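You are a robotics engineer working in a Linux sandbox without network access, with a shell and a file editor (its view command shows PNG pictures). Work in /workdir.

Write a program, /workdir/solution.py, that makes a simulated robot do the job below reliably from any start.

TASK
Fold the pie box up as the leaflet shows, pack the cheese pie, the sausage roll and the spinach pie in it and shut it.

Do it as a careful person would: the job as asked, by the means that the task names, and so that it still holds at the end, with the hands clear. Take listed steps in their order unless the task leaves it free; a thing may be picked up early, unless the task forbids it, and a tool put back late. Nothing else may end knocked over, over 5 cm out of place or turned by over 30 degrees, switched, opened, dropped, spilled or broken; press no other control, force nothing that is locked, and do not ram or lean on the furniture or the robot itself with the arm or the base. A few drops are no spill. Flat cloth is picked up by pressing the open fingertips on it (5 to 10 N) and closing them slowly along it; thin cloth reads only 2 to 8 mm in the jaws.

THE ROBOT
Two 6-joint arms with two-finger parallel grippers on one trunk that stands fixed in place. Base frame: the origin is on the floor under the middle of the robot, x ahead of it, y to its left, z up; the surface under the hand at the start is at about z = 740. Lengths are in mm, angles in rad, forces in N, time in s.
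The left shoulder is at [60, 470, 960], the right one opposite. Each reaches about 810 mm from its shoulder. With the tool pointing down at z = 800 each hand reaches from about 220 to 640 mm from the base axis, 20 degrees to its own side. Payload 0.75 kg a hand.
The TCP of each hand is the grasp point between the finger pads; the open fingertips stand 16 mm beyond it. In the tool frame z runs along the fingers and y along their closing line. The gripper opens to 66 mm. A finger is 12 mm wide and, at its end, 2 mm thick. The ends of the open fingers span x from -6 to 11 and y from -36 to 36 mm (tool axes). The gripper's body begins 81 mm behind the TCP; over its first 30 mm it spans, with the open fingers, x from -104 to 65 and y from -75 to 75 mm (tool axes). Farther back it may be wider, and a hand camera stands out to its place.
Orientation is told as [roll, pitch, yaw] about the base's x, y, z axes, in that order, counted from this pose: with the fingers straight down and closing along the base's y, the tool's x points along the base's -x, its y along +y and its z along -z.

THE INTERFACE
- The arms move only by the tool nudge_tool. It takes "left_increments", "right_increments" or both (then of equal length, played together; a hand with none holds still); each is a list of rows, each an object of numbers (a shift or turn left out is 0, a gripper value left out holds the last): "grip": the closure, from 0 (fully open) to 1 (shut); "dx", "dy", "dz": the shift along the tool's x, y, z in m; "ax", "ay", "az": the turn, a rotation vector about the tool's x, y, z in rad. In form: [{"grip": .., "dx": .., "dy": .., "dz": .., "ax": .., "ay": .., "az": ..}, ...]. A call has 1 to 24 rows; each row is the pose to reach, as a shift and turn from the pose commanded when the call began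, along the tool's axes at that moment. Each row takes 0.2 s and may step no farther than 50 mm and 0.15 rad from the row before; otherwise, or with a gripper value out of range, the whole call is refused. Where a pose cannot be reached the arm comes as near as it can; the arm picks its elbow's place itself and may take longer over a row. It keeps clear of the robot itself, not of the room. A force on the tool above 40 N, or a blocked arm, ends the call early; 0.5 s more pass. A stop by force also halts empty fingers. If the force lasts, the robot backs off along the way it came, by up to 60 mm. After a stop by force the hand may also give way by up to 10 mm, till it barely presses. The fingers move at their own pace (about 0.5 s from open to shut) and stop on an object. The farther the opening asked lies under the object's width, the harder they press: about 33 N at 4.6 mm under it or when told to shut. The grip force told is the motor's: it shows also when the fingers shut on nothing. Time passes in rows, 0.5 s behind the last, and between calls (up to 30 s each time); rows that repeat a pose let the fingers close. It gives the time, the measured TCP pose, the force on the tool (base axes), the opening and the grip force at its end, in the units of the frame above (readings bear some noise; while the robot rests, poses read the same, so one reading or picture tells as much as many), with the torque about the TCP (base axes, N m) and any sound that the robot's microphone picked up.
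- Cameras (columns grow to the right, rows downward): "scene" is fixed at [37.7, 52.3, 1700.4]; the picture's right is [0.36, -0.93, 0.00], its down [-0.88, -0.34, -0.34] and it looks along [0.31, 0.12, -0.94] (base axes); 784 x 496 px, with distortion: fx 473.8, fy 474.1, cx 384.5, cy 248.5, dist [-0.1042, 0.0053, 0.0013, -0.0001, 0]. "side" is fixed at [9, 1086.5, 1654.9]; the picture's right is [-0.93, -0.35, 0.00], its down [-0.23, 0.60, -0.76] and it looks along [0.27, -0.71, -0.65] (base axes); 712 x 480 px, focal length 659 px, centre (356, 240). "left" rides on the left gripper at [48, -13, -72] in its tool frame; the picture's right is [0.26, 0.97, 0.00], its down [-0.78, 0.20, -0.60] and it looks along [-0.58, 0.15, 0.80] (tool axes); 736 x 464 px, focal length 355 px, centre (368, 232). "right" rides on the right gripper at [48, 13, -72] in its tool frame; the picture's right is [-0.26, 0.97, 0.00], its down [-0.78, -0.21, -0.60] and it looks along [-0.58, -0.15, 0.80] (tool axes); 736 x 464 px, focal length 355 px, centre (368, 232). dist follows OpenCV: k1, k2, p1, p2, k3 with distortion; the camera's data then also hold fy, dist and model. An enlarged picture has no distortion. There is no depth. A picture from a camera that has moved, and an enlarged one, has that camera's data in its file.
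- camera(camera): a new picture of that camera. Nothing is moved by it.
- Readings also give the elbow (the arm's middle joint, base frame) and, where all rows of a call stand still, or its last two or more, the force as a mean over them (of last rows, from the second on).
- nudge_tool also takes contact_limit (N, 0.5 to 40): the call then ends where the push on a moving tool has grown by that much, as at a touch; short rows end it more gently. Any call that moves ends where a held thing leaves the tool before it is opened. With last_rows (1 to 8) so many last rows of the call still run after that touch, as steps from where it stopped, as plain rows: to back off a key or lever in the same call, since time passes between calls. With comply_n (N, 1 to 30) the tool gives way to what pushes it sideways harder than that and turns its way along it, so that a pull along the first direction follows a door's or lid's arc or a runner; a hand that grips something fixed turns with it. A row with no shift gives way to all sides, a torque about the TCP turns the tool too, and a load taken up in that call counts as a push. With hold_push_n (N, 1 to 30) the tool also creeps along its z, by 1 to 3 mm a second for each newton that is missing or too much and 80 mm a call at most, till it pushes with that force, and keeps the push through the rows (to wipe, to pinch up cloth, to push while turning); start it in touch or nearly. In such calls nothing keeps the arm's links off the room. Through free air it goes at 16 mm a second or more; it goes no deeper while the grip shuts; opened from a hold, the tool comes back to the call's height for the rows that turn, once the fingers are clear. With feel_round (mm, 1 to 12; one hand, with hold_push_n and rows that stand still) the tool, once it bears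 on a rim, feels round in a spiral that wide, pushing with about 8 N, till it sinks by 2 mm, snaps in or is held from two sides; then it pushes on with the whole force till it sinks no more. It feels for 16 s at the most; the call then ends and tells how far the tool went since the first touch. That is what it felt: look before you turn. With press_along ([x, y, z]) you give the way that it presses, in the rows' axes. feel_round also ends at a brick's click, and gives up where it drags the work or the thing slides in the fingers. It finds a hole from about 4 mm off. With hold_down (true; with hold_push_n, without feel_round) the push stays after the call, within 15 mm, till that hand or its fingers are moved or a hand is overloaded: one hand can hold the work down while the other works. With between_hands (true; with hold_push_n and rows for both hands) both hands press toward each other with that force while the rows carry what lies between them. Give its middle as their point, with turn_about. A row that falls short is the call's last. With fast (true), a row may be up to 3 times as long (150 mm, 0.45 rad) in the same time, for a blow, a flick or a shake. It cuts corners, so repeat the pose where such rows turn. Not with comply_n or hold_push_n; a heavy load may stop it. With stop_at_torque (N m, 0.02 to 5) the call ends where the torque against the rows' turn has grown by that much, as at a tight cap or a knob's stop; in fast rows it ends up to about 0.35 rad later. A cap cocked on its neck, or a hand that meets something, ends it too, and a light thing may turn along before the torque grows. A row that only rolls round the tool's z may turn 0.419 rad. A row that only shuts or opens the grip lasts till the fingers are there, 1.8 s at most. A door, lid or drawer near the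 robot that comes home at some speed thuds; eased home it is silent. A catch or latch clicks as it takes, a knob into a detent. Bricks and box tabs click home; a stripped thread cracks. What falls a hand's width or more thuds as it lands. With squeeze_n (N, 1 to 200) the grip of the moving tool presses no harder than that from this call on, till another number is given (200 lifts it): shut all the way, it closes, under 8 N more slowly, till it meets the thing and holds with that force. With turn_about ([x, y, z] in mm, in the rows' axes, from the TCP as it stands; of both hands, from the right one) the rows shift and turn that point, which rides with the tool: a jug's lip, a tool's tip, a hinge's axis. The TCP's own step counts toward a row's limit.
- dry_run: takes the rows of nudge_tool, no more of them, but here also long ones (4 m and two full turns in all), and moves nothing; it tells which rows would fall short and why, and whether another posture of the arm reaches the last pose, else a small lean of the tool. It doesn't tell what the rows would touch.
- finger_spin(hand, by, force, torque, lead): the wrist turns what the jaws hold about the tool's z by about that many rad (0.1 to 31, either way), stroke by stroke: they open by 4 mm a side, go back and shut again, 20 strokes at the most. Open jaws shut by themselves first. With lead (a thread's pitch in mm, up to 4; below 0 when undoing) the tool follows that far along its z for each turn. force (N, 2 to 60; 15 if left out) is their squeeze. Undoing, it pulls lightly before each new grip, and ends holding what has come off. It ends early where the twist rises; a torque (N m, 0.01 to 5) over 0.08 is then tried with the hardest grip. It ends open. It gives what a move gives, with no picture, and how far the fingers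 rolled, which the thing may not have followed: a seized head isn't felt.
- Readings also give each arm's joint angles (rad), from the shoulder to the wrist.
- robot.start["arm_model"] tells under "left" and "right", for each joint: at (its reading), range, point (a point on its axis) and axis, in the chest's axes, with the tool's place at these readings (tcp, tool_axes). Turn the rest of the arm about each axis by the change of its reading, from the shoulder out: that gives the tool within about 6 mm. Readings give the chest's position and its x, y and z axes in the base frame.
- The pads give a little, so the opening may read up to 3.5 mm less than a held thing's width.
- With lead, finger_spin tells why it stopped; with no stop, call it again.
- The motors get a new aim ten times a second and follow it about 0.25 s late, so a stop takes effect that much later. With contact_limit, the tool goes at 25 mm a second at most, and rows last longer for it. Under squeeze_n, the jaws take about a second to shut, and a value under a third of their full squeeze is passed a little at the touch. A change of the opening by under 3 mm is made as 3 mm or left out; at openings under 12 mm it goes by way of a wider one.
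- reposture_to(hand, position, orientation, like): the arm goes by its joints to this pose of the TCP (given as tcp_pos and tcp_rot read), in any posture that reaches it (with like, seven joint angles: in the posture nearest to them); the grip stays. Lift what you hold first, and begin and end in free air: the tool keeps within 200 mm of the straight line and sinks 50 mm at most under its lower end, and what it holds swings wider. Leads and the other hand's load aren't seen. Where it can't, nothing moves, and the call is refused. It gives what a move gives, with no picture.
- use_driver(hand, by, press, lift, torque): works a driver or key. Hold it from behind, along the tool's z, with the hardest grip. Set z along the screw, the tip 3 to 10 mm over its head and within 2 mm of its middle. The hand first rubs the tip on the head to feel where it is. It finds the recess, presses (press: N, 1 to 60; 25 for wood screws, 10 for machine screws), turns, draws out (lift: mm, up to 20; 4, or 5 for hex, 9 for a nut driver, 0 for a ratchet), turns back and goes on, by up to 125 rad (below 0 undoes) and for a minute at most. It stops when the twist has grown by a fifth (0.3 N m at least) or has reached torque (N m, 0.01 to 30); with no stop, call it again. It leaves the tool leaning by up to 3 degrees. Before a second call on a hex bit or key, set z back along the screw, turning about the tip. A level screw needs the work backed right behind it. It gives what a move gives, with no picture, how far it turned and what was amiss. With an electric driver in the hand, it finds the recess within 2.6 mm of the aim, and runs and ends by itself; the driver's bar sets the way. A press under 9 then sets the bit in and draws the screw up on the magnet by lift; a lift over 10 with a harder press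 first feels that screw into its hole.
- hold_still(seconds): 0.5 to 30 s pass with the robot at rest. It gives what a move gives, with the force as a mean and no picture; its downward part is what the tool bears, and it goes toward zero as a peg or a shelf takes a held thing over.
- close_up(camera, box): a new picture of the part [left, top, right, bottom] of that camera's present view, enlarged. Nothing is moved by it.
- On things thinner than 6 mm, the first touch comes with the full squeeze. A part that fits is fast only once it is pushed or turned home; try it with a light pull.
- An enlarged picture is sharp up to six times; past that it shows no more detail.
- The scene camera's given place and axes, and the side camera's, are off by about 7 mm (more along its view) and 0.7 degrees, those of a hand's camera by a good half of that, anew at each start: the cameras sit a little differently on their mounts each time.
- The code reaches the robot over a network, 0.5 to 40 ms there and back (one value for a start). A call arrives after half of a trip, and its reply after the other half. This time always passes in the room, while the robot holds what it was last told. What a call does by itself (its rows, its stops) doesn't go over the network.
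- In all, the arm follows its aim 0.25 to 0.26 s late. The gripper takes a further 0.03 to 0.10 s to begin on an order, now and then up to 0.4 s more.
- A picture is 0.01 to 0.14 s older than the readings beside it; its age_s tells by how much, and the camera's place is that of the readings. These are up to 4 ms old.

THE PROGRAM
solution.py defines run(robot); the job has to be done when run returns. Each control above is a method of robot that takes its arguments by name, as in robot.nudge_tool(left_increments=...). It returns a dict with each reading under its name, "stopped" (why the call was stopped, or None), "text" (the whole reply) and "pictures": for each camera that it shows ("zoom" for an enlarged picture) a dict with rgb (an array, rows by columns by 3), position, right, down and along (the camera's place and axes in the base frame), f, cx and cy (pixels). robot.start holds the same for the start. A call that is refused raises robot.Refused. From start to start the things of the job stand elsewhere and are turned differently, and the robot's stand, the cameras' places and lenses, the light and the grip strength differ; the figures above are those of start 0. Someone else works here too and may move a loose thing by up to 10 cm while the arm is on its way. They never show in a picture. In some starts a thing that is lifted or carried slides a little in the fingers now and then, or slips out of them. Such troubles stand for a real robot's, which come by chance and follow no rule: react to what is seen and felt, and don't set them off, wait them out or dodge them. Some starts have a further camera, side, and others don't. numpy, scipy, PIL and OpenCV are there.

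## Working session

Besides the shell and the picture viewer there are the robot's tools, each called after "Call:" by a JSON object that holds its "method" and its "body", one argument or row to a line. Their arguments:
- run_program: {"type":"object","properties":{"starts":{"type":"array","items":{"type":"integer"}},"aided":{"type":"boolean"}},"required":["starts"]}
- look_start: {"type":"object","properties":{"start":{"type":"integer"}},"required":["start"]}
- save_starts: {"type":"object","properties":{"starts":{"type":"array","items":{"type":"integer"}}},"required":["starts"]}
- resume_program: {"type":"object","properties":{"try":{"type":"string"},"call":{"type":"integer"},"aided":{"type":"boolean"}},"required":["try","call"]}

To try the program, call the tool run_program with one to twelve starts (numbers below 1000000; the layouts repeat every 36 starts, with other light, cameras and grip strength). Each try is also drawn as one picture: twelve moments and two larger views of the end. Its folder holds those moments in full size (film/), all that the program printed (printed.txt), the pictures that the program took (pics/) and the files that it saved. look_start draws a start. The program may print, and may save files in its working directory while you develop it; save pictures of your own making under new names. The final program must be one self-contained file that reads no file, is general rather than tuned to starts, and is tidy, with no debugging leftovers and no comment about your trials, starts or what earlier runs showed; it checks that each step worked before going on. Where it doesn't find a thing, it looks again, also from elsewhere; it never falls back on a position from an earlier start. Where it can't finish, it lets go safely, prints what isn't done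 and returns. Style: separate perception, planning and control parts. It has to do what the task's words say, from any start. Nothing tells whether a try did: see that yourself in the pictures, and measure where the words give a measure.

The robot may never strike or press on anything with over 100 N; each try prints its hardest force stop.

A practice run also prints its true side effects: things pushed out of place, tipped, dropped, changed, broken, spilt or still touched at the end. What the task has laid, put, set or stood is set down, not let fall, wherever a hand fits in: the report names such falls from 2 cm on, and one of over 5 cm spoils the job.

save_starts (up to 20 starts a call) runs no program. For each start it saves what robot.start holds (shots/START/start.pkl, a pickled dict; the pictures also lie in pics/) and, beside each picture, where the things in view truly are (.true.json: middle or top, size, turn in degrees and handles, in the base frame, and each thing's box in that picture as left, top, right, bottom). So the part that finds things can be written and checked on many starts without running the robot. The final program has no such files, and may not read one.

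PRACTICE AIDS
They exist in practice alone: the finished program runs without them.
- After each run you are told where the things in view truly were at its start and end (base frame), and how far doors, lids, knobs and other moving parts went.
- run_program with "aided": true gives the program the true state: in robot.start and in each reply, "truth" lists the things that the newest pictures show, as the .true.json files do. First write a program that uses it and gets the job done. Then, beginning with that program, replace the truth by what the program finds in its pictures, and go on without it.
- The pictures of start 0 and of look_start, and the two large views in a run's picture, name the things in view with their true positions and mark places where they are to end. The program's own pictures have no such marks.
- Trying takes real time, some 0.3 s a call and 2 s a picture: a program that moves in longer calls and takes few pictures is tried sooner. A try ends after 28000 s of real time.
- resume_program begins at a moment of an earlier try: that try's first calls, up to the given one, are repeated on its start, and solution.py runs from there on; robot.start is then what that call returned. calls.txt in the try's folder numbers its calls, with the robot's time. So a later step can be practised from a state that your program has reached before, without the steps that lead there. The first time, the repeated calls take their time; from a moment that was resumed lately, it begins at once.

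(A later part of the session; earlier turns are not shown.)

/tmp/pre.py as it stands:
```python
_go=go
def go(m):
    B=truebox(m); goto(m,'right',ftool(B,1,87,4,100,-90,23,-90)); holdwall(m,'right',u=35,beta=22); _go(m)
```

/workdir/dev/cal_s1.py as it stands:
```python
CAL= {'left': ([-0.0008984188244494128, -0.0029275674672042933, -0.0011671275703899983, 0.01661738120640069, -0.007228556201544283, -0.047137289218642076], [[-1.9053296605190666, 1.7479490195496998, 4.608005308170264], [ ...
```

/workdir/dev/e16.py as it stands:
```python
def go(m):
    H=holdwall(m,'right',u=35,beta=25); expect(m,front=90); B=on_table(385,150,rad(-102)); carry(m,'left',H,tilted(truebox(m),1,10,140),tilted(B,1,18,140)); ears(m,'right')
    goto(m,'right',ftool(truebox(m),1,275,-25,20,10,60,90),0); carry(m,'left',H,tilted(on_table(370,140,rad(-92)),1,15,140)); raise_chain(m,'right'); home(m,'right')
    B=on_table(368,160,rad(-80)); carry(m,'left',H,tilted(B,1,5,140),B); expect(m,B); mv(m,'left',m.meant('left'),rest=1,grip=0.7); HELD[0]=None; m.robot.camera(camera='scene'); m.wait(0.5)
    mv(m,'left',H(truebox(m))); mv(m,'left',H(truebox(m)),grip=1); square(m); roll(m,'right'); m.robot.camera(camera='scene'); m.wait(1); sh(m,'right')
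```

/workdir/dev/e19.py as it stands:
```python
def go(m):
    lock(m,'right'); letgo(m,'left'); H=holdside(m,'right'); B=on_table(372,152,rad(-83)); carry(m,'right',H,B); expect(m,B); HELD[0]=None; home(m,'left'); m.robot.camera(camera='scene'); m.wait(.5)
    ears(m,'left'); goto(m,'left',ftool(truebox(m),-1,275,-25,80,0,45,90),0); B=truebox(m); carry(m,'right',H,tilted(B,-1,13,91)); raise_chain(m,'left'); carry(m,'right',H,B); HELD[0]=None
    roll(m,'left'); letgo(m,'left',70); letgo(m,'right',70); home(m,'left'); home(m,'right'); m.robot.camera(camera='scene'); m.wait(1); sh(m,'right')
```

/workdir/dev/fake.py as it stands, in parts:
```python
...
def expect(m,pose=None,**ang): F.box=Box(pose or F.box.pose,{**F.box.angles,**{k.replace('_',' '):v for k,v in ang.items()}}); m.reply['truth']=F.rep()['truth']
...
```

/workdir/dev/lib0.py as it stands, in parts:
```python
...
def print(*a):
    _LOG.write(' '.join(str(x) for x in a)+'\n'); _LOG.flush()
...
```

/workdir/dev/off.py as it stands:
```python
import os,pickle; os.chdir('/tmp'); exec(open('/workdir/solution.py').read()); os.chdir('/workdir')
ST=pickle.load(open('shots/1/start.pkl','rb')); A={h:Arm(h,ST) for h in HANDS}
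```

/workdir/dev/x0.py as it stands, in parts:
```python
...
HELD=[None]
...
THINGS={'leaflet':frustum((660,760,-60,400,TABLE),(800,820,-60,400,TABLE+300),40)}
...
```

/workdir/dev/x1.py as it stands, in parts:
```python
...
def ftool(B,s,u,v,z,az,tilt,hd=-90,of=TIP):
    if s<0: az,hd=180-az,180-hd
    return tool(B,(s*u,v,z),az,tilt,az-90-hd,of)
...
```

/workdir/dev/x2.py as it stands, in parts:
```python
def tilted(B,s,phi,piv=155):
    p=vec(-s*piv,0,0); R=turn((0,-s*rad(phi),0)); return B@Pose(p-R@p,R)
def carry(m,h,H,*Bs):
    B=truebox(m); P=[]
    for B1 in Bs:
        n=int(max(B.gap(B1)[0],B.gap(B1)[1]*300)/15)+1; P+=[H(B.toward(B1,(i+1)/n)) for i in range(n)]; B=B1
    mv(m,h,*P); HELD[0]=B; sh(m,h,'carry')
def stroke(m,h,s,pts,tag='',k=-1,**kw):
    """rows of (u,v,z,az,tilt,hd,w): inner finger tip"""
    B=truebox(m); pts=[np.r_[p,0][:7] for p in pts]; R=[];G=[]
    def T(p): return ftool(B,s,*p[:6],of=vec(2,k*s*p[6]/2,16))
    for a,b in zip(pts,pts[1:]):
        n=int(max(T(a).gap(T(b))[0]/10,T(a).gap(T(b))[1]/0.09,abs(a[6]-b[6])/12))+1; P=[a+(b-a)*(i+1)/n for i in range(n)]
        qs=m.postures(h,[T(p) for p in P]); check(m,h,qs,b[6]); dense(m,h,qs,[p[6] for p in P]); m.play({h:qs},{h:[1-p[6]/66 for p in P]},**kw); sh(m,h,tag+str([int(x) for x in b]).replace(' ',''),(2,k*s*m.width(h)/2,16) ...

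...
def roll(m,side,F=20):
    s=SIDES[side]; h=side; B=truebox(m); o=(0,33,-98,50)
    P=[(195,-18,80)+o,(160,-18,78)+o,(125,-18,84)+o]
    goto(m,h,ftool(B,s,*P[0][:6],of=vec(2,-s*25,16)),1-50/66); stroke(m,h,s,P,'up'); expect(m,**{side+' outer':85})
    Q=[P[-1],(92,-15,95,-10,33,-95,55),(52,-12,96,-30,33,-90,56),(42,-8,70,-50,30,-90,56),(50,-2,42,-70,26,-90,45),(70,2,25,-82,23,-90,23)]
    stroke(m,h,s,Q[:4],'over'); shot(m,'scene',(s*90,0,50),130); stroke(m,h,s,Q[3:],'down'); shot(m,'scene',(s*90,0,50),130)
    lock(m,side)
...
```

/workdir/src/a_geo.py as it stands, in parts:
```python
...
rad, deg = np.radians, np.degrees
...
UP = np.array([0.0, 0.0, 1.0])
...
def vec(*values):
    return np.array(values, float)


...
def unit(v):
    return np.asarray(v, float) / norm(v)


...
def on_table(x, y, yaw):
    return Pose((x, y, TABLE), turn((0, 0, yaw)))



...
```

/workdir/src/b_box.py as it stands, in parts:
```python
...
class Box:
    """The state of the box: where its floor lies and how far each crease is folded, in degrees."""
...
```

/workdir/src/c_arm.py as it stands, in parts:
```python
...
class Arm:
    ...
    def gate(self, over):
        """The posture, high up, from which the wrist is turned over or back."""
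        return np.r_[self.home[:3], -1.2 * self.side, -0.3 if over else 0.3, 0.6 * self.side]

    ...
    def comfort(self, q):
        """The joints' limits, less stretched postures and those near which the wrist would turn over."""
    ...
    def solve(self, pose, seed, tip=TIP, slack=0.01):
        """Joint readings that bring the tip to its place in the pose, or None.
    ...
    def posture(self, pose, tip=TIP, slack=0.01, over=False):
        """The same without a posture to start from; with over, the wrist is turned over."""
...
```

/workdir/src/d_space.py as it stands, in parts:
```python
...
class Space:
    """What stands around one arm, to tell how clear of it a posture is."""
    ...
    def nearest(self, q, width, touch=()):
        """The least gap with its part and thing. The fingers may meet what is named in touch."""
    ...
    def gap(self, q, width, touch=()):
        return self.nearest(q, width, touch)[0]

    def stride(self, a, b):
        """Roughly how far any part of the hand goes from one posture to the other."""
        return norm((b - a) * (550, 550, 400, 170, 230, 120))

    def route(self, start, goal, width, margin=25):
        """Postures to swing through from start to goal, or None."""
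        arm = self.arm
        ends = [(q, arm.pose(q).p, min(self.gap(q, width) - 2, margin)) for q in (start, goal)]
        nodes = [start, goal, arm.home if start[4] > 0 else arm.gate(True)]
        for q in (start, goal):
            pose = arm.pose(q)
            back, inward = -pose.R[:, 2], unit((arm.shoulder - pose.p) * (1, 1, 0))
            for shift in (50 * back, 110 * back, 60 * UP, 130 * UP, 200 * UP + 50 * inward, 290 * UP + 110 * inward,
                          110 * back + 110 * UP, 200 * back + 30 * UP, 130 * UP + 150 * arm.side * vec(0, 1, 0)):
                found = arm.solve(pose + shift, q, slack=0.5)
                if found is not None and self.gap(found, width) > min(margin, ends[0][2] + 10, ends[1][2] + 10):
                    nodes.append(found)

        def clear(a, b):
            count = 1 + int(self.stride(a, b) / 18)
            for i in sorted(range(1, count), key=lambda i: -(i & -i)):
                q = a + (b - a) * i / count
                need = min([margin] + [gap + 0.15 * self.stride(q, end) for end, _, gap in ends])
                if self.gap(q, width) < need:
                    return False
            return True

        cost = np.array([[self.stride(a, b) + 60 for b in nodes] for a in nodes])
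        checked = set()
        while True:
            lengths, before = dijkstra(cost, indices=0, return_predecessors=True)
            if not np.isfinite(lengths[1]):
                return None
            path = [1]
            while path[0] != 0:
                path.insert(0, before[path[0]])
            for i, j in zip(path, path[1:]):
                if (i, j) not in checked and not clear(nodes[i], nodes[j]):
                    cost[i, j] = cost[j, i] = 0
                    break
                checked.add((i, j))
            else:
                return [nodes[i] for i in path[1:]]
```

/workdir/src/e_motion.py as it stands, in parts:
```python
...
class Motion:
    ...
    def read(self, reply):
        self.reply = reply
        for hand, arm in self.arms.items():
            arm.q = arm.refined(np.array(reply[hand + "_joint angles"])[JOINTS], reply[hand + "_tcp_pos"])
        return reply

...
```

View /workdir/pics/leaflet.png

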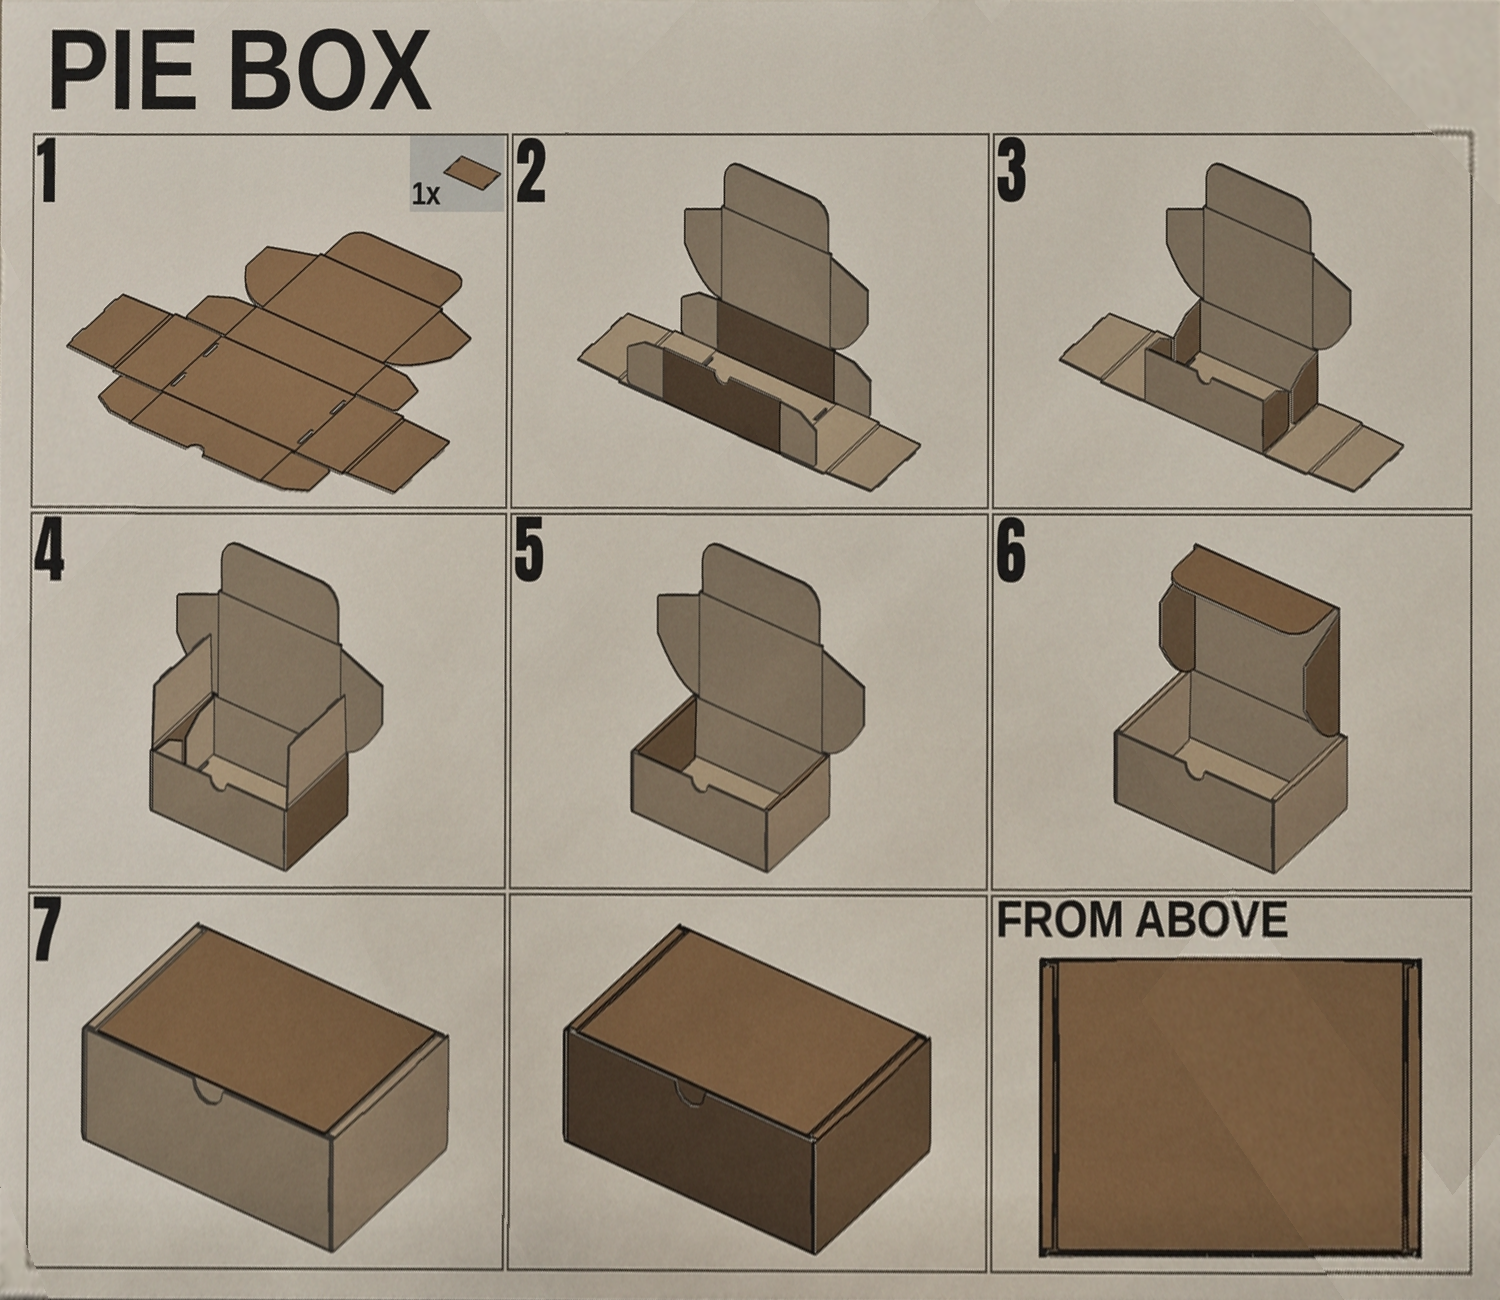

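View /workdir/start0/pics/000_scene.png

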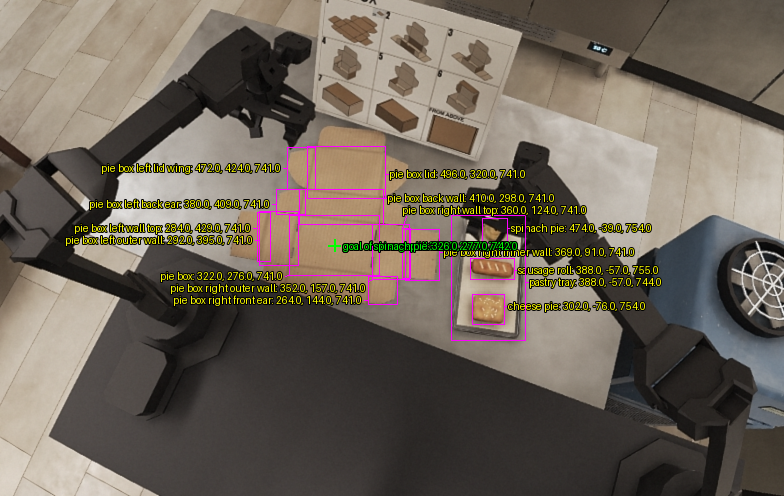

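```bash
cd /workdir; python3 - <<'E'
s=open('dev/x2.py').read()
s=s.replace("P=[(195,-18,80)+o,(160,-18,78)+o,(125,-18,84)+o]\n","P=[(215,-18,75)+o,(160,-18,78)+o,(125,-18,84)+o]\n")
open('dev/x2.py','w').write(s)
E
./mk dev/cal_s1.py dev/x1.py dev/x2.py dev/e19.py /tmp/pre.py; N=45 python3 dev/fake.py 372 158 -79 front=89 back=85 right_back_ear=89 right_front_ear=89 right_outer=90 right_top=90 right_inner=90 | sed -e 's/box(.*RT=90//' | cut -c1-150
```

```text
carry t22 r tip[87 3 39] lag[-1 -1 7] F[0 0 0]  right_front_ear/+finger:-1 right_back_ear/+finger:0 right_outer/+finger:-1 right_top/+fin
be[130,85,33,-10,50,-90,30] t35 l tip[-130 86 31] lag[1 1 -3] F[0 0 0]  left_back_ear/+finger:5 
be[130,64,34,-10,50,-90,30] t36 l tip[-130 63 37] lag[1 -1 2] F[0 0 0]  left_back_ear/+finger:-3 
be[124,39,35,-10,50,-90,30] t37 l tip[-124 38 37] lag[0 -2 2] F[0 0 0]  
be[105,22,36,-10,50,-90,30] t38 l tip[-105 21 38] lag[0 -2 2] F[0 0 0]  
be[76,20,36,-10,55,-110,30] t39 l tip[-76 19 34] lag[1 -2 -2] F[0 0 0]  
    near lid:9 left wing:6 mg 0.33
be[54,36,35,-10,55,-110,30] t40 l tip[-53 37 32] lag[1 0 -3] F[0 0 0]  left_wing/rail:5 
dwell t48 l tip[-61 33 20] lag[1 0 -3] F[0 0 0]  left_wing/rail:5 
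    near lid:14 left wing:9 mg 0.34
[80,8,62,-10,55,-110,30] t50 l tip[-81 7 64] lag[-1 -1 2] F[0 0 0]  
[125,-15,85,0,46,-95,0] t52 l tip[-125 -11 88] lag[-0 4 3] F[0 0 0]  
[140,-82,85,12,38,-90,0] t53 l tip[-141 -84 85] lag[-1 -2 0] F[0 0 0]  
    near deck:13 mg 0.41
fe[130,-80,28,12,38,-90,0] t55 l tip[-129 -79 27] lag[1 1 -1] F[0 0 0]  left_front_ear/+finger:1 
    near deck:13 mg 0.42
fe[126,-38,28,12,38,-90,0] t57 l tip[-126 -37 27] lag[-0 1 -1] F[0 0 0]  
    near left wing:12 mg 0.45
fe[103,-19,28,12,38,-90,0] t58 l tip[-102 -19 26] lag[1 -0 -2] F[0 0 0]  
    near lid:15 left wing:11 mg 0.42
fe[75,-18,28,12,38,-90,0] t59 l tip[-74 -17 26] lag[1 1 -2] F[0 0 0]  
    near left wing:15 mg 0.39
fe[55,-32,30,12,38,-90,0] t60 l tip[-55 -33 32] lag[-0 -2 2] F[0 0 0]  left_front_ear/-finger:4 
dwell t68 l tip[-55 -33 32] lag[-0 -2 2] F[0 0 0]  left_front_ear/-finger:4 
[78,-18,50,5,42,-95,0] t69 l tip[-79 -19 52] lag[-1 -1 2] F[0 0 0]  
[130,-25,80,0,42,-95,0] t71 l tip[-131 -27 81] lag[-1 -2 1] F[0 0 0]  
carry t79 r tip[87 6 38] lag[-1 2 6] F[0 0 0]  right_front_ear/+finger:-1 right_back_ear/+finger:-1 right_outer/+finger:0 r
up[185,-25,-24,0,62,90,66] t82 l tip[-184 -24 -26] lag[1 1 -2] F[0 0 0]  left_inner/+knuckle:5 
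up[175,-25,6,0,60,90,66] t83 l tip[-175 -23 9] lag[0 3 3] F[0 0 0]  left_inner/+finger:5 
up[148,-30,31,-5,54,90,66] t85 l tip[-148 -27 36] lag[1 2 4] F[0 0 0]  
up[120,-35,47,-10,46,90,66] t86 l tip[-119 -32 52] lag[1 2 5] F[0 0 0]  
    near mg 0.11
up[93,-39,52,-15,40,90,66] t87 l tip[-91 -39 52] lag[2 1 -1] F[0 0 0]  left_front_ear/+finger:0 
    near mg 0.11
away[120,-35,47,-10,46,90,66] t92 l tip[-122 -36 48] lag[-2 -1 1] F[0 0 0]  left_outer/+finger:0 left_top/+finger:-3 
away[153,-31,50,-10,46,90,66] t94 l tip[-155 -33 50] lag[-2 -2 -0] F[0 0 0]  
away[210,-31,91,-10,46,90,66] t96 l tip[-211 -29 95] lag[-1 2 4] F[0 0 0]  
away[212,-32,119,-10,46,90,66] t97 l tip[-212 -32 123] lag[0 1 4] F[0 0 0]  
carry t98 r tip[89 2 25] lag[0 -2 -7] F[0 0 0]  right_front_ear/+finger:0 right_back_ear/+finger:0 right_outer/+knuck
up[160,-18,78,0,33,-98,50] t107 l tip[-159 -16 77] lag[1 2 -1] F[0 0 0]  left_inner/+finger:0 
up[125,-18,84,0,33,-98,50] t108 l tip[-124 -16 83] lag[1 2 -1] F[0 0 0]  
over[92,-15,95,-10,33,-95,55] t109 l tip[-90 -12 99] lag[2 3 4] F[0 0 0]  left_inner/+finger:-4 
    near mg 0.00
over[52,-12,96,-30,33,-90,56] t111 l tip[-51 -11 95] lag[2 1 -1] F[0 0 0]  left_outer/-finger:1 left_top/-finger:1 le
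TROUBLE the left hand cannot reach [347. 230. 828.]
```

```bash
cd /workdir; python3 - <<'E'
s=open('dev/x2.py').read()
s=s.replace("    stroke(m,h,s,Q[:4],'over')","    if s<0: Q=[P[-1],(92,-15,95,-5,27,-95,55),(52,-12,96,-30,20,-90,56),(42,-8,70,-55,20,-90,56),(50,-2,42,-80,21,-90,45),(70,2,25,-90,22,-90,23)]\n    stroke(m,h,s,Q[:4],'over')")
open('dev/x2.py','w').write(s)
s=open('dev/e19.py').read()
s=s.replace("on_table(372,152,","on_table(385,150,")
open('dev/e19.py','w').write(s)
E
./mk dev/cal_s1.py dev/x1.py dev/x2.py dev/e19.py /tmp/pre.py; N=70 python3 dev/fake.py 372 158 -79 front=89 back=85 right_back_ear=89 right_front_ear=89 right_outer=90 right_top=90 right_inner=90 | sed -e 's/box(.*RT=90//' | cut -c1-150 | grep -v '^\(be\|fe\|\[\|up\|away\|dwell\)'
```

```text
pinch t15 l tip[-33 -59 41] lag[2 0 -2] F[0 0 0]  front/+finger:0 
squeeze t17 r tip[92 3 14] lag[5 -1 -12] F[0 0 0]  right_front_ear/-knuckle:-2 right_back_ear/-finger:-1 right_outer/-finger:0 right_top/
0.0 0 ['']
open t18 r tip[92 3 14] lag[5 -1 -12] F[0 0 0]  right_inner/-finger:4 
letgo t20 l tip[-54 -59 86] lag[-2 -1 1] F[0 0 0]  
holdside t21 r tip[88 5 39] lag[-1 1 7] F[0 0 0]  right_front_ear/+finger:0 right_back_ear/+finger:-1 right_outer/+finger:0 right_top/+fi
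carry t22 r tip[90 6 39] lag[1 2 7] F[0 0 0]  right_front_ear/-finger:0 right_back_ear/+finger:0 right_outer/+finger:0 right_top/-finger:
    near lid:9 left wing:6 mg 0.37
    near lid:14 left wing:9 mg 0.37
    near deck:13 mg 0.42
    near left wing:12 mg 0.46
    near lid:15 left wing:11 mg 0.41
    near left wing:15 mg 0.39
carry t79 r tip[87 6 38] lag[-1 2 6] F[0 0 0]  right_front_ear/+finger:-1 right_back_ear/+finger:-1 right_outer/+finger:0 r
    near mg 0.12
    near mg 0.13
carry t98 r tip[89 2 25] lag[0 -2 -7] F[0 0 0]  right_front_ear/+finger:0 right_back_ear/+finger:0 right_outer/+knuck
    near mg 0.00
over[92,-15,95,-5,27,-95,55] t109 l tip[-90 -12 100] lag[2 3 4] F[0 0 0]  left_inner/+finger:-2 
TROUBLE the left hand cannot reach [354. 255. 839.]
```

```bash
cd /workdir; cat > /tmp/a.py <<'E'
exec(open('dev/off.py').read())
B=on_table(385,150,rad(-83)); a=A['left']; print(a.limits.T)
for p in [(125,-18,84,0,33,-98,50),(92,-15,95,-5,27,-95,55),(52,-12,96,-30,20,-90,56),(42,-8,70,-55,20,-90,56),(70,2,25,-90,22,-90,23)]:
    T=ftool(B,-1,*p[:6],of=vec(2,p[6]/2,16)); print(p,np.round(a.posture(T,slack=.3),2).tolist())
E
python3 /tmp/a.py
```

```text
[[-3.1 -1.8  0.  -3.1 -1.8 -3.1]
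 [ 3.1  1.2  3.1  3.1  2.2  3.1]]
(125, -18, 84, 0, 33, -98, 50) [0.34, 0.16, 2.32, 0.65, 0.58, -2.99]
(92, -15, 95, -5, 27, -95, 55) [0.43, 0.15, 2.28, 0.63, 0.55, -2.99]
(52, -12, 96, -30, 20, -90, 56) [0.62, 0.17, 2.21, 0.24, 0.44, -2.6]
(42, -8, 70, -55, 20, -90, 56) [0.73, 0.25, 2.19, -0.23, 0.37, -2.09]
(70, 2, 25, -90, 22, -90, 23) [0.81, 0.41, 2.14, -0.73, 0.47, -1.57]
```

```bash
cd /workdir; python3 - <<'E'
s=open('dev/x2.py').read()
s=s.replace("o=(0,33,-98,50)\n","o=(0,33,-98,50) if s>0 else (-15,33,-105,50)\n").replace("(92,-15,95,-5,27,-95,55),(52,-12,96,-30,20,-90,56),(42,-8,70,-55,20,-90,56),(50,-2,42,-80,21,-90,45)","(92,-15,95,-22,31,-100,55),(52,-12,96,-40,27,-92,56),(42,-8,70,-55,25,-90,56),(50,-2,42,-75,24,-90,45)")
open('dev/x2.py','w').write(s)
s=open('dev/e19.py').read()
s=s.replace("on_table(385,150,rad(-83))","on_table(390,150,rad(-78))")
open('dev/e19.py','w').write(s)
E
./mk dev/cal_s1.py dev/x1.py dev/x2.py dev/e19.py /tmp/pre.py; N=70 python3 dev/fake.py 372 158 -79 front=89 back=85 right_back_ear=89 right_front_ear=89 right_outer=90 right_top=90 right_inner=90 | sed -e 's/box(.*RT=90//' | cut -c1-130 | grep -v '^\(be\|fe\|\[\|up\|away\|dwell\)'|tail -n +7
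```

```text
carry t22 r tip[88 6 36] lag[-0 2 4] F[0 0 0]  right_front_ear/+finger:0 right_back_ear/+finger:-1 right_outer/+finger:0 right_top
    near lid:9 left wing:6 mg 0.21
    near lid:14 left wing:9 mg 0.22
    near deck:11 mg 0.37
    near deck:12 mg 0.38
    near left wing:12 mg 0.40
    near lid:15 left wing:11 mg 0.38
    near left wing:15 mg 0.35
carry t79 r tip[87 6 39] lag[-1 2 7] F[0 0 0]  right_front_ear/+finger:0 right_back_ear/+finger:-1 right_outer/+finger:-1 r
    near mg 0.12
    near mg 0.08
    near mg 0.08
    near mg 0.14
carry t99 r tip[88 2 25] lag[-0 -2 -7] F[0 0 0]  right_front_ear/+finger:0 right_back_ear/+finger:0 right_outer/+knuc
TROUBLE no route (23.552520751953125, 'plus finger', 'left inner') (64.0650634765625, 'plus finger', 'left inner')
```

```bash
cd /workdir; cat > /tmp/a.py <<'E'
exec(open('dev/off.py').read())
B=on_table(390,150,rad(-78)); a=A['left']; S=Box(B,{'front':89,'back':85,'left outer':50,'left back ear':85,'left front ear':85}); sp=Space(a,THINGS,S)
for p in [(212,-32,119,-10,46,90,66),(215,-18,75,-15,33,-105,50),(125,-18,84,-15,33,-105,50),(92,-15,95,-22,31,-100,55),(52,-12,96,-40,27,-92,56),(42,-8,70,-55,25,-90,56),(50,-2,42,-75,24,-90,45),(70,2,25,-90,22,-90,23)]:
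    T=ftool(B,-1,*p[:6],of=vec(2,p[6]/2,16)); q=a.posture(T,slack=.3); print(p,np.round(q,2).tolist(),sp.nearest(q,66))
E
python3 /tmp/a.py
```

```text
(212, -32, 119, -10, 46, 90, 66) [-0.01, -0.15, 2.61, 1.23, 0.79, -0.77] (35.74273681640625, 'plus finger', 'left inner')
(215, -18, 75, -15, 33, -105, 50) [0.17, 0.0, 2.58, 0.64, 0.4, -2.99] (13.8370361328125, 'plus finger', 'left inner')
(125, -18, 84, -15, 33, -105, 50) [0.42, 0.08, 2.47, 0.86, 0.34, -2.99] (11.064208984375, 'minus knuckle', 'left inner')
(92, -15, 95, -22, 31, -100, 55) [0.52, 0.08, 2.43, 0.83, 0.26, -2.99] (-5.92352294921875, 'minus finger', 'left inner')
(52, -12, 96, -40, 27, -92, 56) [0.7, 0.14, 2.3, -0.07, 0.25, -2.14] (16.50653076171875, 'minus finger', 'left front ear')
(42, -8, 70, -55, 25, -90, 56) [0.78, 0.25, 2.25, -0.58, 0.29, -1.63] (6.854682922363281, 'minus finger', 'left front ear')
(50, -2, 42, -75, 24, -90, 45) [0.83, 0.35, 2.18, -0.78, 0.42, -1.41] (7.315093994140625, 'minus finger', 'left outer')
(70, 2, 25, -90, 22, -90, 23) [0.83, 0.42, 2.12, -0.71, 0.52, -1.49] (-0.90997314453125, 'minus finger', 'left inner')
```

```bash
cd /workdir; cat > /tmp/a.py <<'E'
exec(open('dev/off.py').read())
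a=A['left']
for X,Y,yaw in((390,150,-78),(390,150,-65),(420,150,-70),(420,140,-80)):
  B=on_table(X,Y,rad(yaw)); print(X,yaw,'holder',A['right'].posture(ftool(B,1,88.3,4,32,-90,24,-90)))
  for o in((-10,22,-100),(-30,22,-100),(-50,22,-100),(-20,28,-110)):
    print('  ',o,[np.round(a.posture(ftool(B,-1,*p,*o,of=vec(2,25,16)),slack=.6)[3:],2).tolist() for p in((200,-18,75),(125,-18,84),(92,-15,95))])
E
python3 /tmp/a.py
```

```text
390 -78 holder [ 1.1  1.1  0.8 -0.4  1.  -2.1]
   (-10, 22, -100) [[0.55, 0.48, -2.99], [0.65, 0.45, -2.91], [0.55, 0.48, -2.72]]
   (-30, 22, -100) [[0.56, 0.31, -2.99], [0.44, 0.3, -2.66], [0.28, 0.34, -2.43]]
   (-50, 22, -100) [[0.28, 0.25, -2.69], [-0.17, 0.26, -1.99], [-0.22, 0.34, -1.89]]
   (-20, 28, -110) [[0.73, 0.36, -2.99], [0.92, 0.3, -2.99], [0.85, 0.3, -2.84]]
390 -65 holder [ 1.   1.1  0.8 -0.3  1.  -2.4]
   (-10, 22, -100) [[0.81, 0.3, -2.93], [0.5, 0.29, -2.41], [0.36, 0.35, -2.21]]
   (-30, 22, -100) [[0.26, 0.25, -2.29], [-0.13, 0.25, -1.71], [-0.15, 0.31, -1.66]]
   (-50, 22, -100) [[-0.69, 0.25, -1.21], [-0.6, 0.35, -1.19], [-0.51, 0.43, -1.26]]
   (-20, 28, -110) [[1.06, 0.25, -2.99], [0.67, 0.25, -2.42], [0.26, 0.25, -1.92]]
420 -70 holder [ 1.   1.2  0.6 -0.3  1.1 -2.4]
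   (-10, 22, -100) [[0.69, 0.41, -2.99], [0.58, 0.39, -2.68], [0.46, 0.44, -2.49]]
   (-30, 22, -100) [[0.62, 0.25, -2.88], [0.21, 0.27, -2.26], [0.1, 0.34, -2.1]]
   (-50, 22, -100) [[-0.21, 0.25, -1.96], [-0.38, 0.31, -1.63], [-0.35, 0.39, -1.61]]
   (-20, 28, -110) [[0.91, 0.27, -2.99], [0.96, 0.25, -2.88], [0.66, 0.25, -2.5]]
420 -80 holder [ 1.1  1.1  0.7 -0.4  1.1 -2.1]
   (-10, 22, -100) [[0.52, 0.53, -2.99], [0.6, 0.51, -2.92], [0.52, 0.54, -2.75]]
   (-30, 22, -100) [[0.52, 0.36, -2.99], [0.45, 0.36, -2.74], [0.32, 0.4, -2.54]]
   (-50, 22, -100) [[0.35, 0.25, -2.81], [-0.03, 0.29, -2.21], [-0.11, 0.37, -2.08]]
   (-20, 28, -110) [[0.7, 0.42, -2.99], [0.86, 0.36, -2.99], [0.79, 0.37, -2.84]]
```

```bash
cd /workdir; python3 - <<'E'
s=open('dev/x2.py').read()
s=s.replace("(-15,33,-105,50)","(-8,25,-107,50)").replace("(92,-15,95,-22,31,-100,55),(52,-12,96,-40,27,-92,56),(42,-8,70,-55,25,-90,56),(50,-2,42,-75,24,-90,45)","(92,-15,95,-15,24,-100,55),(52,-12,96,-40,22,-92,56),(42,-8,70,-60,22,-90,56),(50,-2,42,-80,23,-90,45)").replace("(215,-18,75)+o","(205,-18,75)+o")
open('dev/x2.py','w').write(s)
s=open('dev/e19.py').read()
s=s.replace("on_table(390,150,rad(-78))","on_table(395,150,rad(-83))").replace("carry(m,'right',H,B); HELD[0]=None\n","B=on_table(405,150,rad(-72)); carry(m,'right',H,tilted(B,-1,4,91),B); expect(m,B); HELD[0]=None\n")
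open('dev/e19.py','w').write(s)
E
./mk dev/cal_s1.py dev/x1.py dev/x2.py dev/e19.py /tmp/pre.py; N=70 python3 dev/fake.py 372 158 -79 front=89 back=85 right_back_ear=89 right_front_ear=89 right_outer=90 right_top=90 right_inner=90 | sed -e 's/box(.*RT=90//' | cut -c1-130 | grep -v '^\(be\|fe\|\[\|away\|dwell\)'|tail -n 22
```

```text
upright t15 l tip[-35 -57 41] lag[0 1 -2] F[0 0 0]  front/+finger:0 
squeeze t17 r tip[92 3 14] lag[5 -1 -12] F[0 0 0]  right_front_ear/-knuckle:-2 right_back_ear/-finger:-1 right_outer/-finger:0 rig
0.0 0 ['']
open t18 r tip[92 3 14] lag[5 -1 -12] F[0 0 0]  right_inner/-finger:4 
letgo t20 l tip[-54 -59 86] lag[-2 -1 1] F[0 0 0]  
holdside t21 r tip[88 5 39] lag[-1 1 7] F[0 0 0]  right_front_ear/+finger:0 right_back_ear/+finger:-1 right_outer/+finger:0 right_
carry t22 r tip[91 5 25] lag[3 1 -7] F[0 0 0]  right_front_ear/-finger:-1 right_back_ear/-finger:-1 right_outer/+knuckle:0 right_t
    near lid:9 left wing:6 mg 0.40
    near lid:14 left wing:9 mg 0.41
    near left wing:12 mg 0.45
    near lid:15 left wing:11 mg 0.39
    near left wing:15 mg 0.37
carry t79 r tip[87 6 39] lag[-1 2 6] F[0 0 0]  right_front_ear/+finger:-1 right_back_ear/+finger:-1 right_outer/+finger:0 r
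up[185,-25,-24,0,62,90,66] t82 l tip[-184 -23 -26] lag[1 1 -2] F[0 0 0]  left_inner/+knuckle:5 
up[175,-25,6,0,60,90,66] t83 l tip[-175 -23 10] lag[0 3 3] F[0 0 0]  left_inner/+finger:5 
up[148,-30,31,-5,54,90,66] t85 l tip[-148 -27 36] lag[1 2 4] F[0 0 0]  
up[120,-35,47,-10,46,90,66] t86 l tip[-119 -32 53] lag[1 2 5] F[0 0 0]  
    near mg 0.14
up[93,-39,52,-15,40,90,66] t87 l tip[-91 -39 52] lag[2 1 -1] F[0 0 0]  left_front_ear/+finger:0 
    near mg 0.14
carry t99 r tip[88 2 24] lag[-0 -2 -8] F[0 0 0]  right_front_ear/+finger:0 right_back_ear/+finger:0 right_outer/+knuc
TROUBLE no route (12.490264892578125, 'plus finger', 'left inner') (67.13137817382812, 'plus finger', 'left wing')
```

```bash
cd /workdir; python3 - <<'E'
s=open('src/d_space.py').read()
old=s[s.index("    def route("):]
new='''    def route(self, start, goal, width, margin=25):
        """Postures to swing through from start to goal, or None."""
        ends = [(q, min(self.gap(q, width) - 2, margin)) for q in (start, goal)]
        least = min([margin] + [gap + 10 for _, gap in ends])
        nodes, known = [start, goal], {}

        def clear(a, b):
            count = 1 + int(self.stride(a, b) / 18)
            for i in sorted(range(1, count), key=lambda i: -(i & -i)):
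                q = a + (b - a) * i / count
                if self.gap(q, width) < min([margin] + [gap + 0.15 * self.stride(q, end) for end, gap in ends]):
                    return False
            return True

        for batch in self.waypoints(start, goal):
            nodes += [q for q in batch if q is not None and self.gap(q, width) > least]
            cost = np.array([[self.stride(a, b) + 60 for b in nodes] for a in nodes])
            while True:
                for (i, j), free in known.items():
                    cost[i, j] = cost[j, i] = cost[i, j] * free
                lengths, before = dijkstra(cost, indices=0, return_predecessors=True)
                if not np.isfinite(lengths[1]):
                    break
                path = [1]
                while path[0] != 0:
                    path.insert(0, before[path[0]])
                for i, j in zip(path, path[1:]):
                    if (i, j) not in known:
                        known[i, j] = known[j, i] = clear(nodes[i], nodes[j])
                    if not known[i, j]:
                        break
                else:
                    return [nodes[i] for i in path[1:]]
        return None

    def waypoints(self, start, goal):
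        """Ever more postures that a route may go by."""
        arm = self.arm
        yield []
        batch = [arm.home if start[4] > 0 else arm.gate(True)]
        for q in (start, goal):
            pose = arm.pose(q)
            back, inward = -pose.R[:, 2], unit((arm.shoulder - pose.p) * (1, 1, 0))
            for shift in (50 * back, 110 * back, 60 * UP, 130 * UP, 200 * UP + 50 * inward, 290 * UP + 110 * inward,
                          110 * back + 110 * UP, 200 * back + 30 * UP, 130 * UP + 150 * arm.side * vec(0, 1, 0)):
                batch.append(arm.solve(pose + shift, q, slack=0.5))
        yield batch
        chance = np.random.default_rng(0)
        for spread in (0.12, 0.25):
            steps = chance.normal(0, spread, (2, 15, 6)) * (1, 1, 1, 1.5, 1.5, 2) - vec(0, spread, 0, 0, 0, 0)
            yield [np.clip(q + step, *arm.comfort(q)) for q, some in zip((start, goal), steps) for step in some]
'''
open('src/d_space.py','w').write(s.replace(old,new))
E
./mk dev/cal_s1.py dev/x1.py dev/x2.py dev/e19.py /tmp/pre.py; N=70 python3 dev/fake.py 372 158 -79 front=89 back=85 right_back_ear=89 right_front_ear=89 right_outer=90 right_top=90 right_inner=90 | sed -e 's/box(.*RT=90//' | cut -c1-130 | tail -n 17
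```

```text
    near mg 0.01
up[125,-18,84,-8,25,-107,50] t108 l tip[-123 -17 83] lag[2 1 -1] F[0 0 0]  left_inner/-finger:4 
    near mg 0.11
over[92,-15,95,-15,24,-100,55] t109 l tip[-90 -14 94] lag[2 1 -1] F[0 0 0]  left_inner/+finger:-2 
    near mg 0.07
over[52,-12,96,-40,22,-92,56] t111 l tip[-51 -12 94] lag[1 -0 -2] F[0 0 0]  left_inner/-finger:5 
    near mg 0.13
over[42,-8,70,-60,22,-90,56] t112 l tip[-41 -8 68] lag[1 -0 -2] F[0 0 0]  left_front_ear/-finger:2 left_outer/-finger
    near other rail:15 mg 0.21
down[50,-2,42,-80,23,-90,45] t113 l tip[-49 -2 39] lag[1 -0 -2] F[0 0 0]  left_front_ear/-finger:0 left_back_ear/-fin
down[70,2,25,-90,22,-90,23] t114 l tip[-71 3 22] lag[-1 1 -3] F[0 0 0]  left_front_ear/-finger:0 left_back_ear/-finge
squeeze t115 l tip[-88 5 28] lag[-1 1 2] F[0 0 0]  left_front_ear/-finger:-3 left_back_ear/-finger:-1 left_outer/-fin
0.0 0 ['']
open t116 l tip[-88 5 28] lag[-1 1 2] F[0 0 0]  left_front_ear/-finger:5 left_back_ear/-finger:5 
letgo t118 l tip[-88 -25 93] lag[-1 -2 2] F[0 0 0]  
letgo t120 r tip[88 -26 103] lag[-1 -1 7] F[0 0 0]  
 t135 r tip[547 -261 274] lag[-0 -3 -0] F[0 0 0]  
```

```bash
cd /workdir; ./mk dev/cal_s1.py dev/x1.py dev/x2.py dev/e19.py
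```

```text
(no output)
```

Call:
{"method": "resume_program", "body": {
  "try": "runs/052_start1",
  "call": 194,
  "aided": true
}}

```text
start 1: the program ran to its end; ended at 508 s after 75 calls; force stops 0; side effects: none; picture: runs/054_start1/film.png
truly, at the start (base frame, mm): pie box middle [371.0, 172.0, 741.0], turned -96.0 degrees; cheese pie middle [526.0, -306.0, 754.0], turned 54.0 degrees; pie box inside top [375.0, 171.0, 742.0], turned -96.0 degrees; sausage roll middle [455.0, -255.0, 755.0], turned 54.0 degrees; spinach pie middle [383.0, -203.0, 754.0], turned 54.0 degrees; pastry tray middle [455.0, -255.0, 744.0], turned 54.0 degrees; pie box front wall middle [281.0, 181.0, 741.0], turned to 0.0 degrees (shut 90.0, open 0.0); pie box right front ear middle [271.0, 67.0, 741.0], turned to -0.0 degrees (shut 90.0, open 0.0); pie box right outer wall middle [359.0, 49.0, 741.0], turned to -0.0 degrees (shut 90.0, open 0.0); pie box right wall top middle [356.0, 15.0, 741.0], turned to 0.0 degrees (shut 90.0, open 0.0); pie box back wall middle [461.0, 163.0, 741.0], turned to -0.0 degrees (shut 90.0, open 0.0); pie box right back ear middle [448.0, 49.0, 741.0], turned to 0.0 degrees (shut 90.0, open 0.0); pie box right inner wall middle [352.0, -18.0, 741.0], turned to 0.0 degrees (shut 90.0, open 0.0); pie box left front ear middle [294.0, 294.0, 741.0], turned to -0.0 degrees (shut 90.0, open 0.0); pie box left outer wall middle [383.0, 294.0, 741.0], turned to -0.0 degrees (shut 90.0, open 0.0); pie box left back ear middle [471.0, 277.0, 741.0], turned to 0.0 degrees (shut 90.0, open 0.0)
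truly, at the end (base frame, mm): pie box middle [405.0, 152.0, 741.0], turned -72.0 degrees; cheese pie middle [526.0, -306.0, 754.0], turned 54.0 degrees; pie box inside top [409.0, 153.0, 742.0], turned -72.0 degrees; sausage roll middle [455.0, -255.0, 755.0], turned 54.0 degrees; spinach pie middle [383.0, -203.0, 754.0], turned 54.0 degrees; pie box left lid wing middle [437.0, 274.0, 863.0], turned to 0.3 degrees (shut 90.0, open 0.0); pie box left wall top middle [378.0, 236.0, 806.0], turned to 73.1 degrees (shut 90.0, open 0.0); pie box tuck flap middle [476.0, 174.0, 948.0], turned to -0.0 degrees (shut 90.0, open 0.0); pie box left outer wall middle [377.0, 238.0, 773.0], turned to 89.7 degrees (shut 90.0, open 0.0); dehumidifier fan middle [530.0, -690.0, 910.0], turned to -0.0 degrees (shut 0.0, open 360.0); pie box left back ear middle [411.0, 247.0, 773.0], turned to 89.5 degrees (shut 90.0, open 0.0); pie box left inner wall middle [379.0, 233.0, 775.0], turned to 105.8 degrees (shut 90.0, open 0.0); pie box lid middle [469.0, 172.0, 862.0], turned to 0.1 degrees (shut 90.0, open 0.0); pastry tray middle [455.0, -255.0, 744.0], turned 54.0 degrees; pie box back wall middle [463.0, 170.0, 773.0], turned to 85.7 degrees (shut 90.0, open 0.0); pie box front wall middle [349.0, 133.0, 773.0], turned to 88.5 degrees (shut 90.0, open 0.0)
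truly, parts that move: pie box front wall turns from 90 (shut) to 0 (open) degrees: 0 at the start, 0 to 90 on the way, 88.5 at the end; pie box right front ear turns from 90 (shut) to 0 (open) degrees: -0 at the start, -0 to -0 on the way, -0 at the end; pie box right outer wall turns from 90 (shut) to 0 (open) degrees: -0 at the start, -0 to 90.3 on the way, 89.6 at the end; pie box right wall top turns from 90 (shut) to 0 (open) degrees: 0 at the start, 0 to 100.3 on the way, 80.5 at the end; pie box back wall turns from 90 (shut) to 0 (open) degrees: -0 at the start, -0 to 85.9 on the way, 85.7 at the end; pie box right back ear turns from 90 (shut) to 0 (open) degrees: 0 at the start, 0 to 0 on the way, 0 at the end; pie box right inner wall turns from 90 (shut) to 0 (open) degrees: 0 at the start, 0 to 103.9 on the way, 98.8 at the end; pie box left front ear turns from 90 (shut) to 0 (open) degrees: -0 at the start, -0 to 144.4 on the way, 89.5 at the end
```

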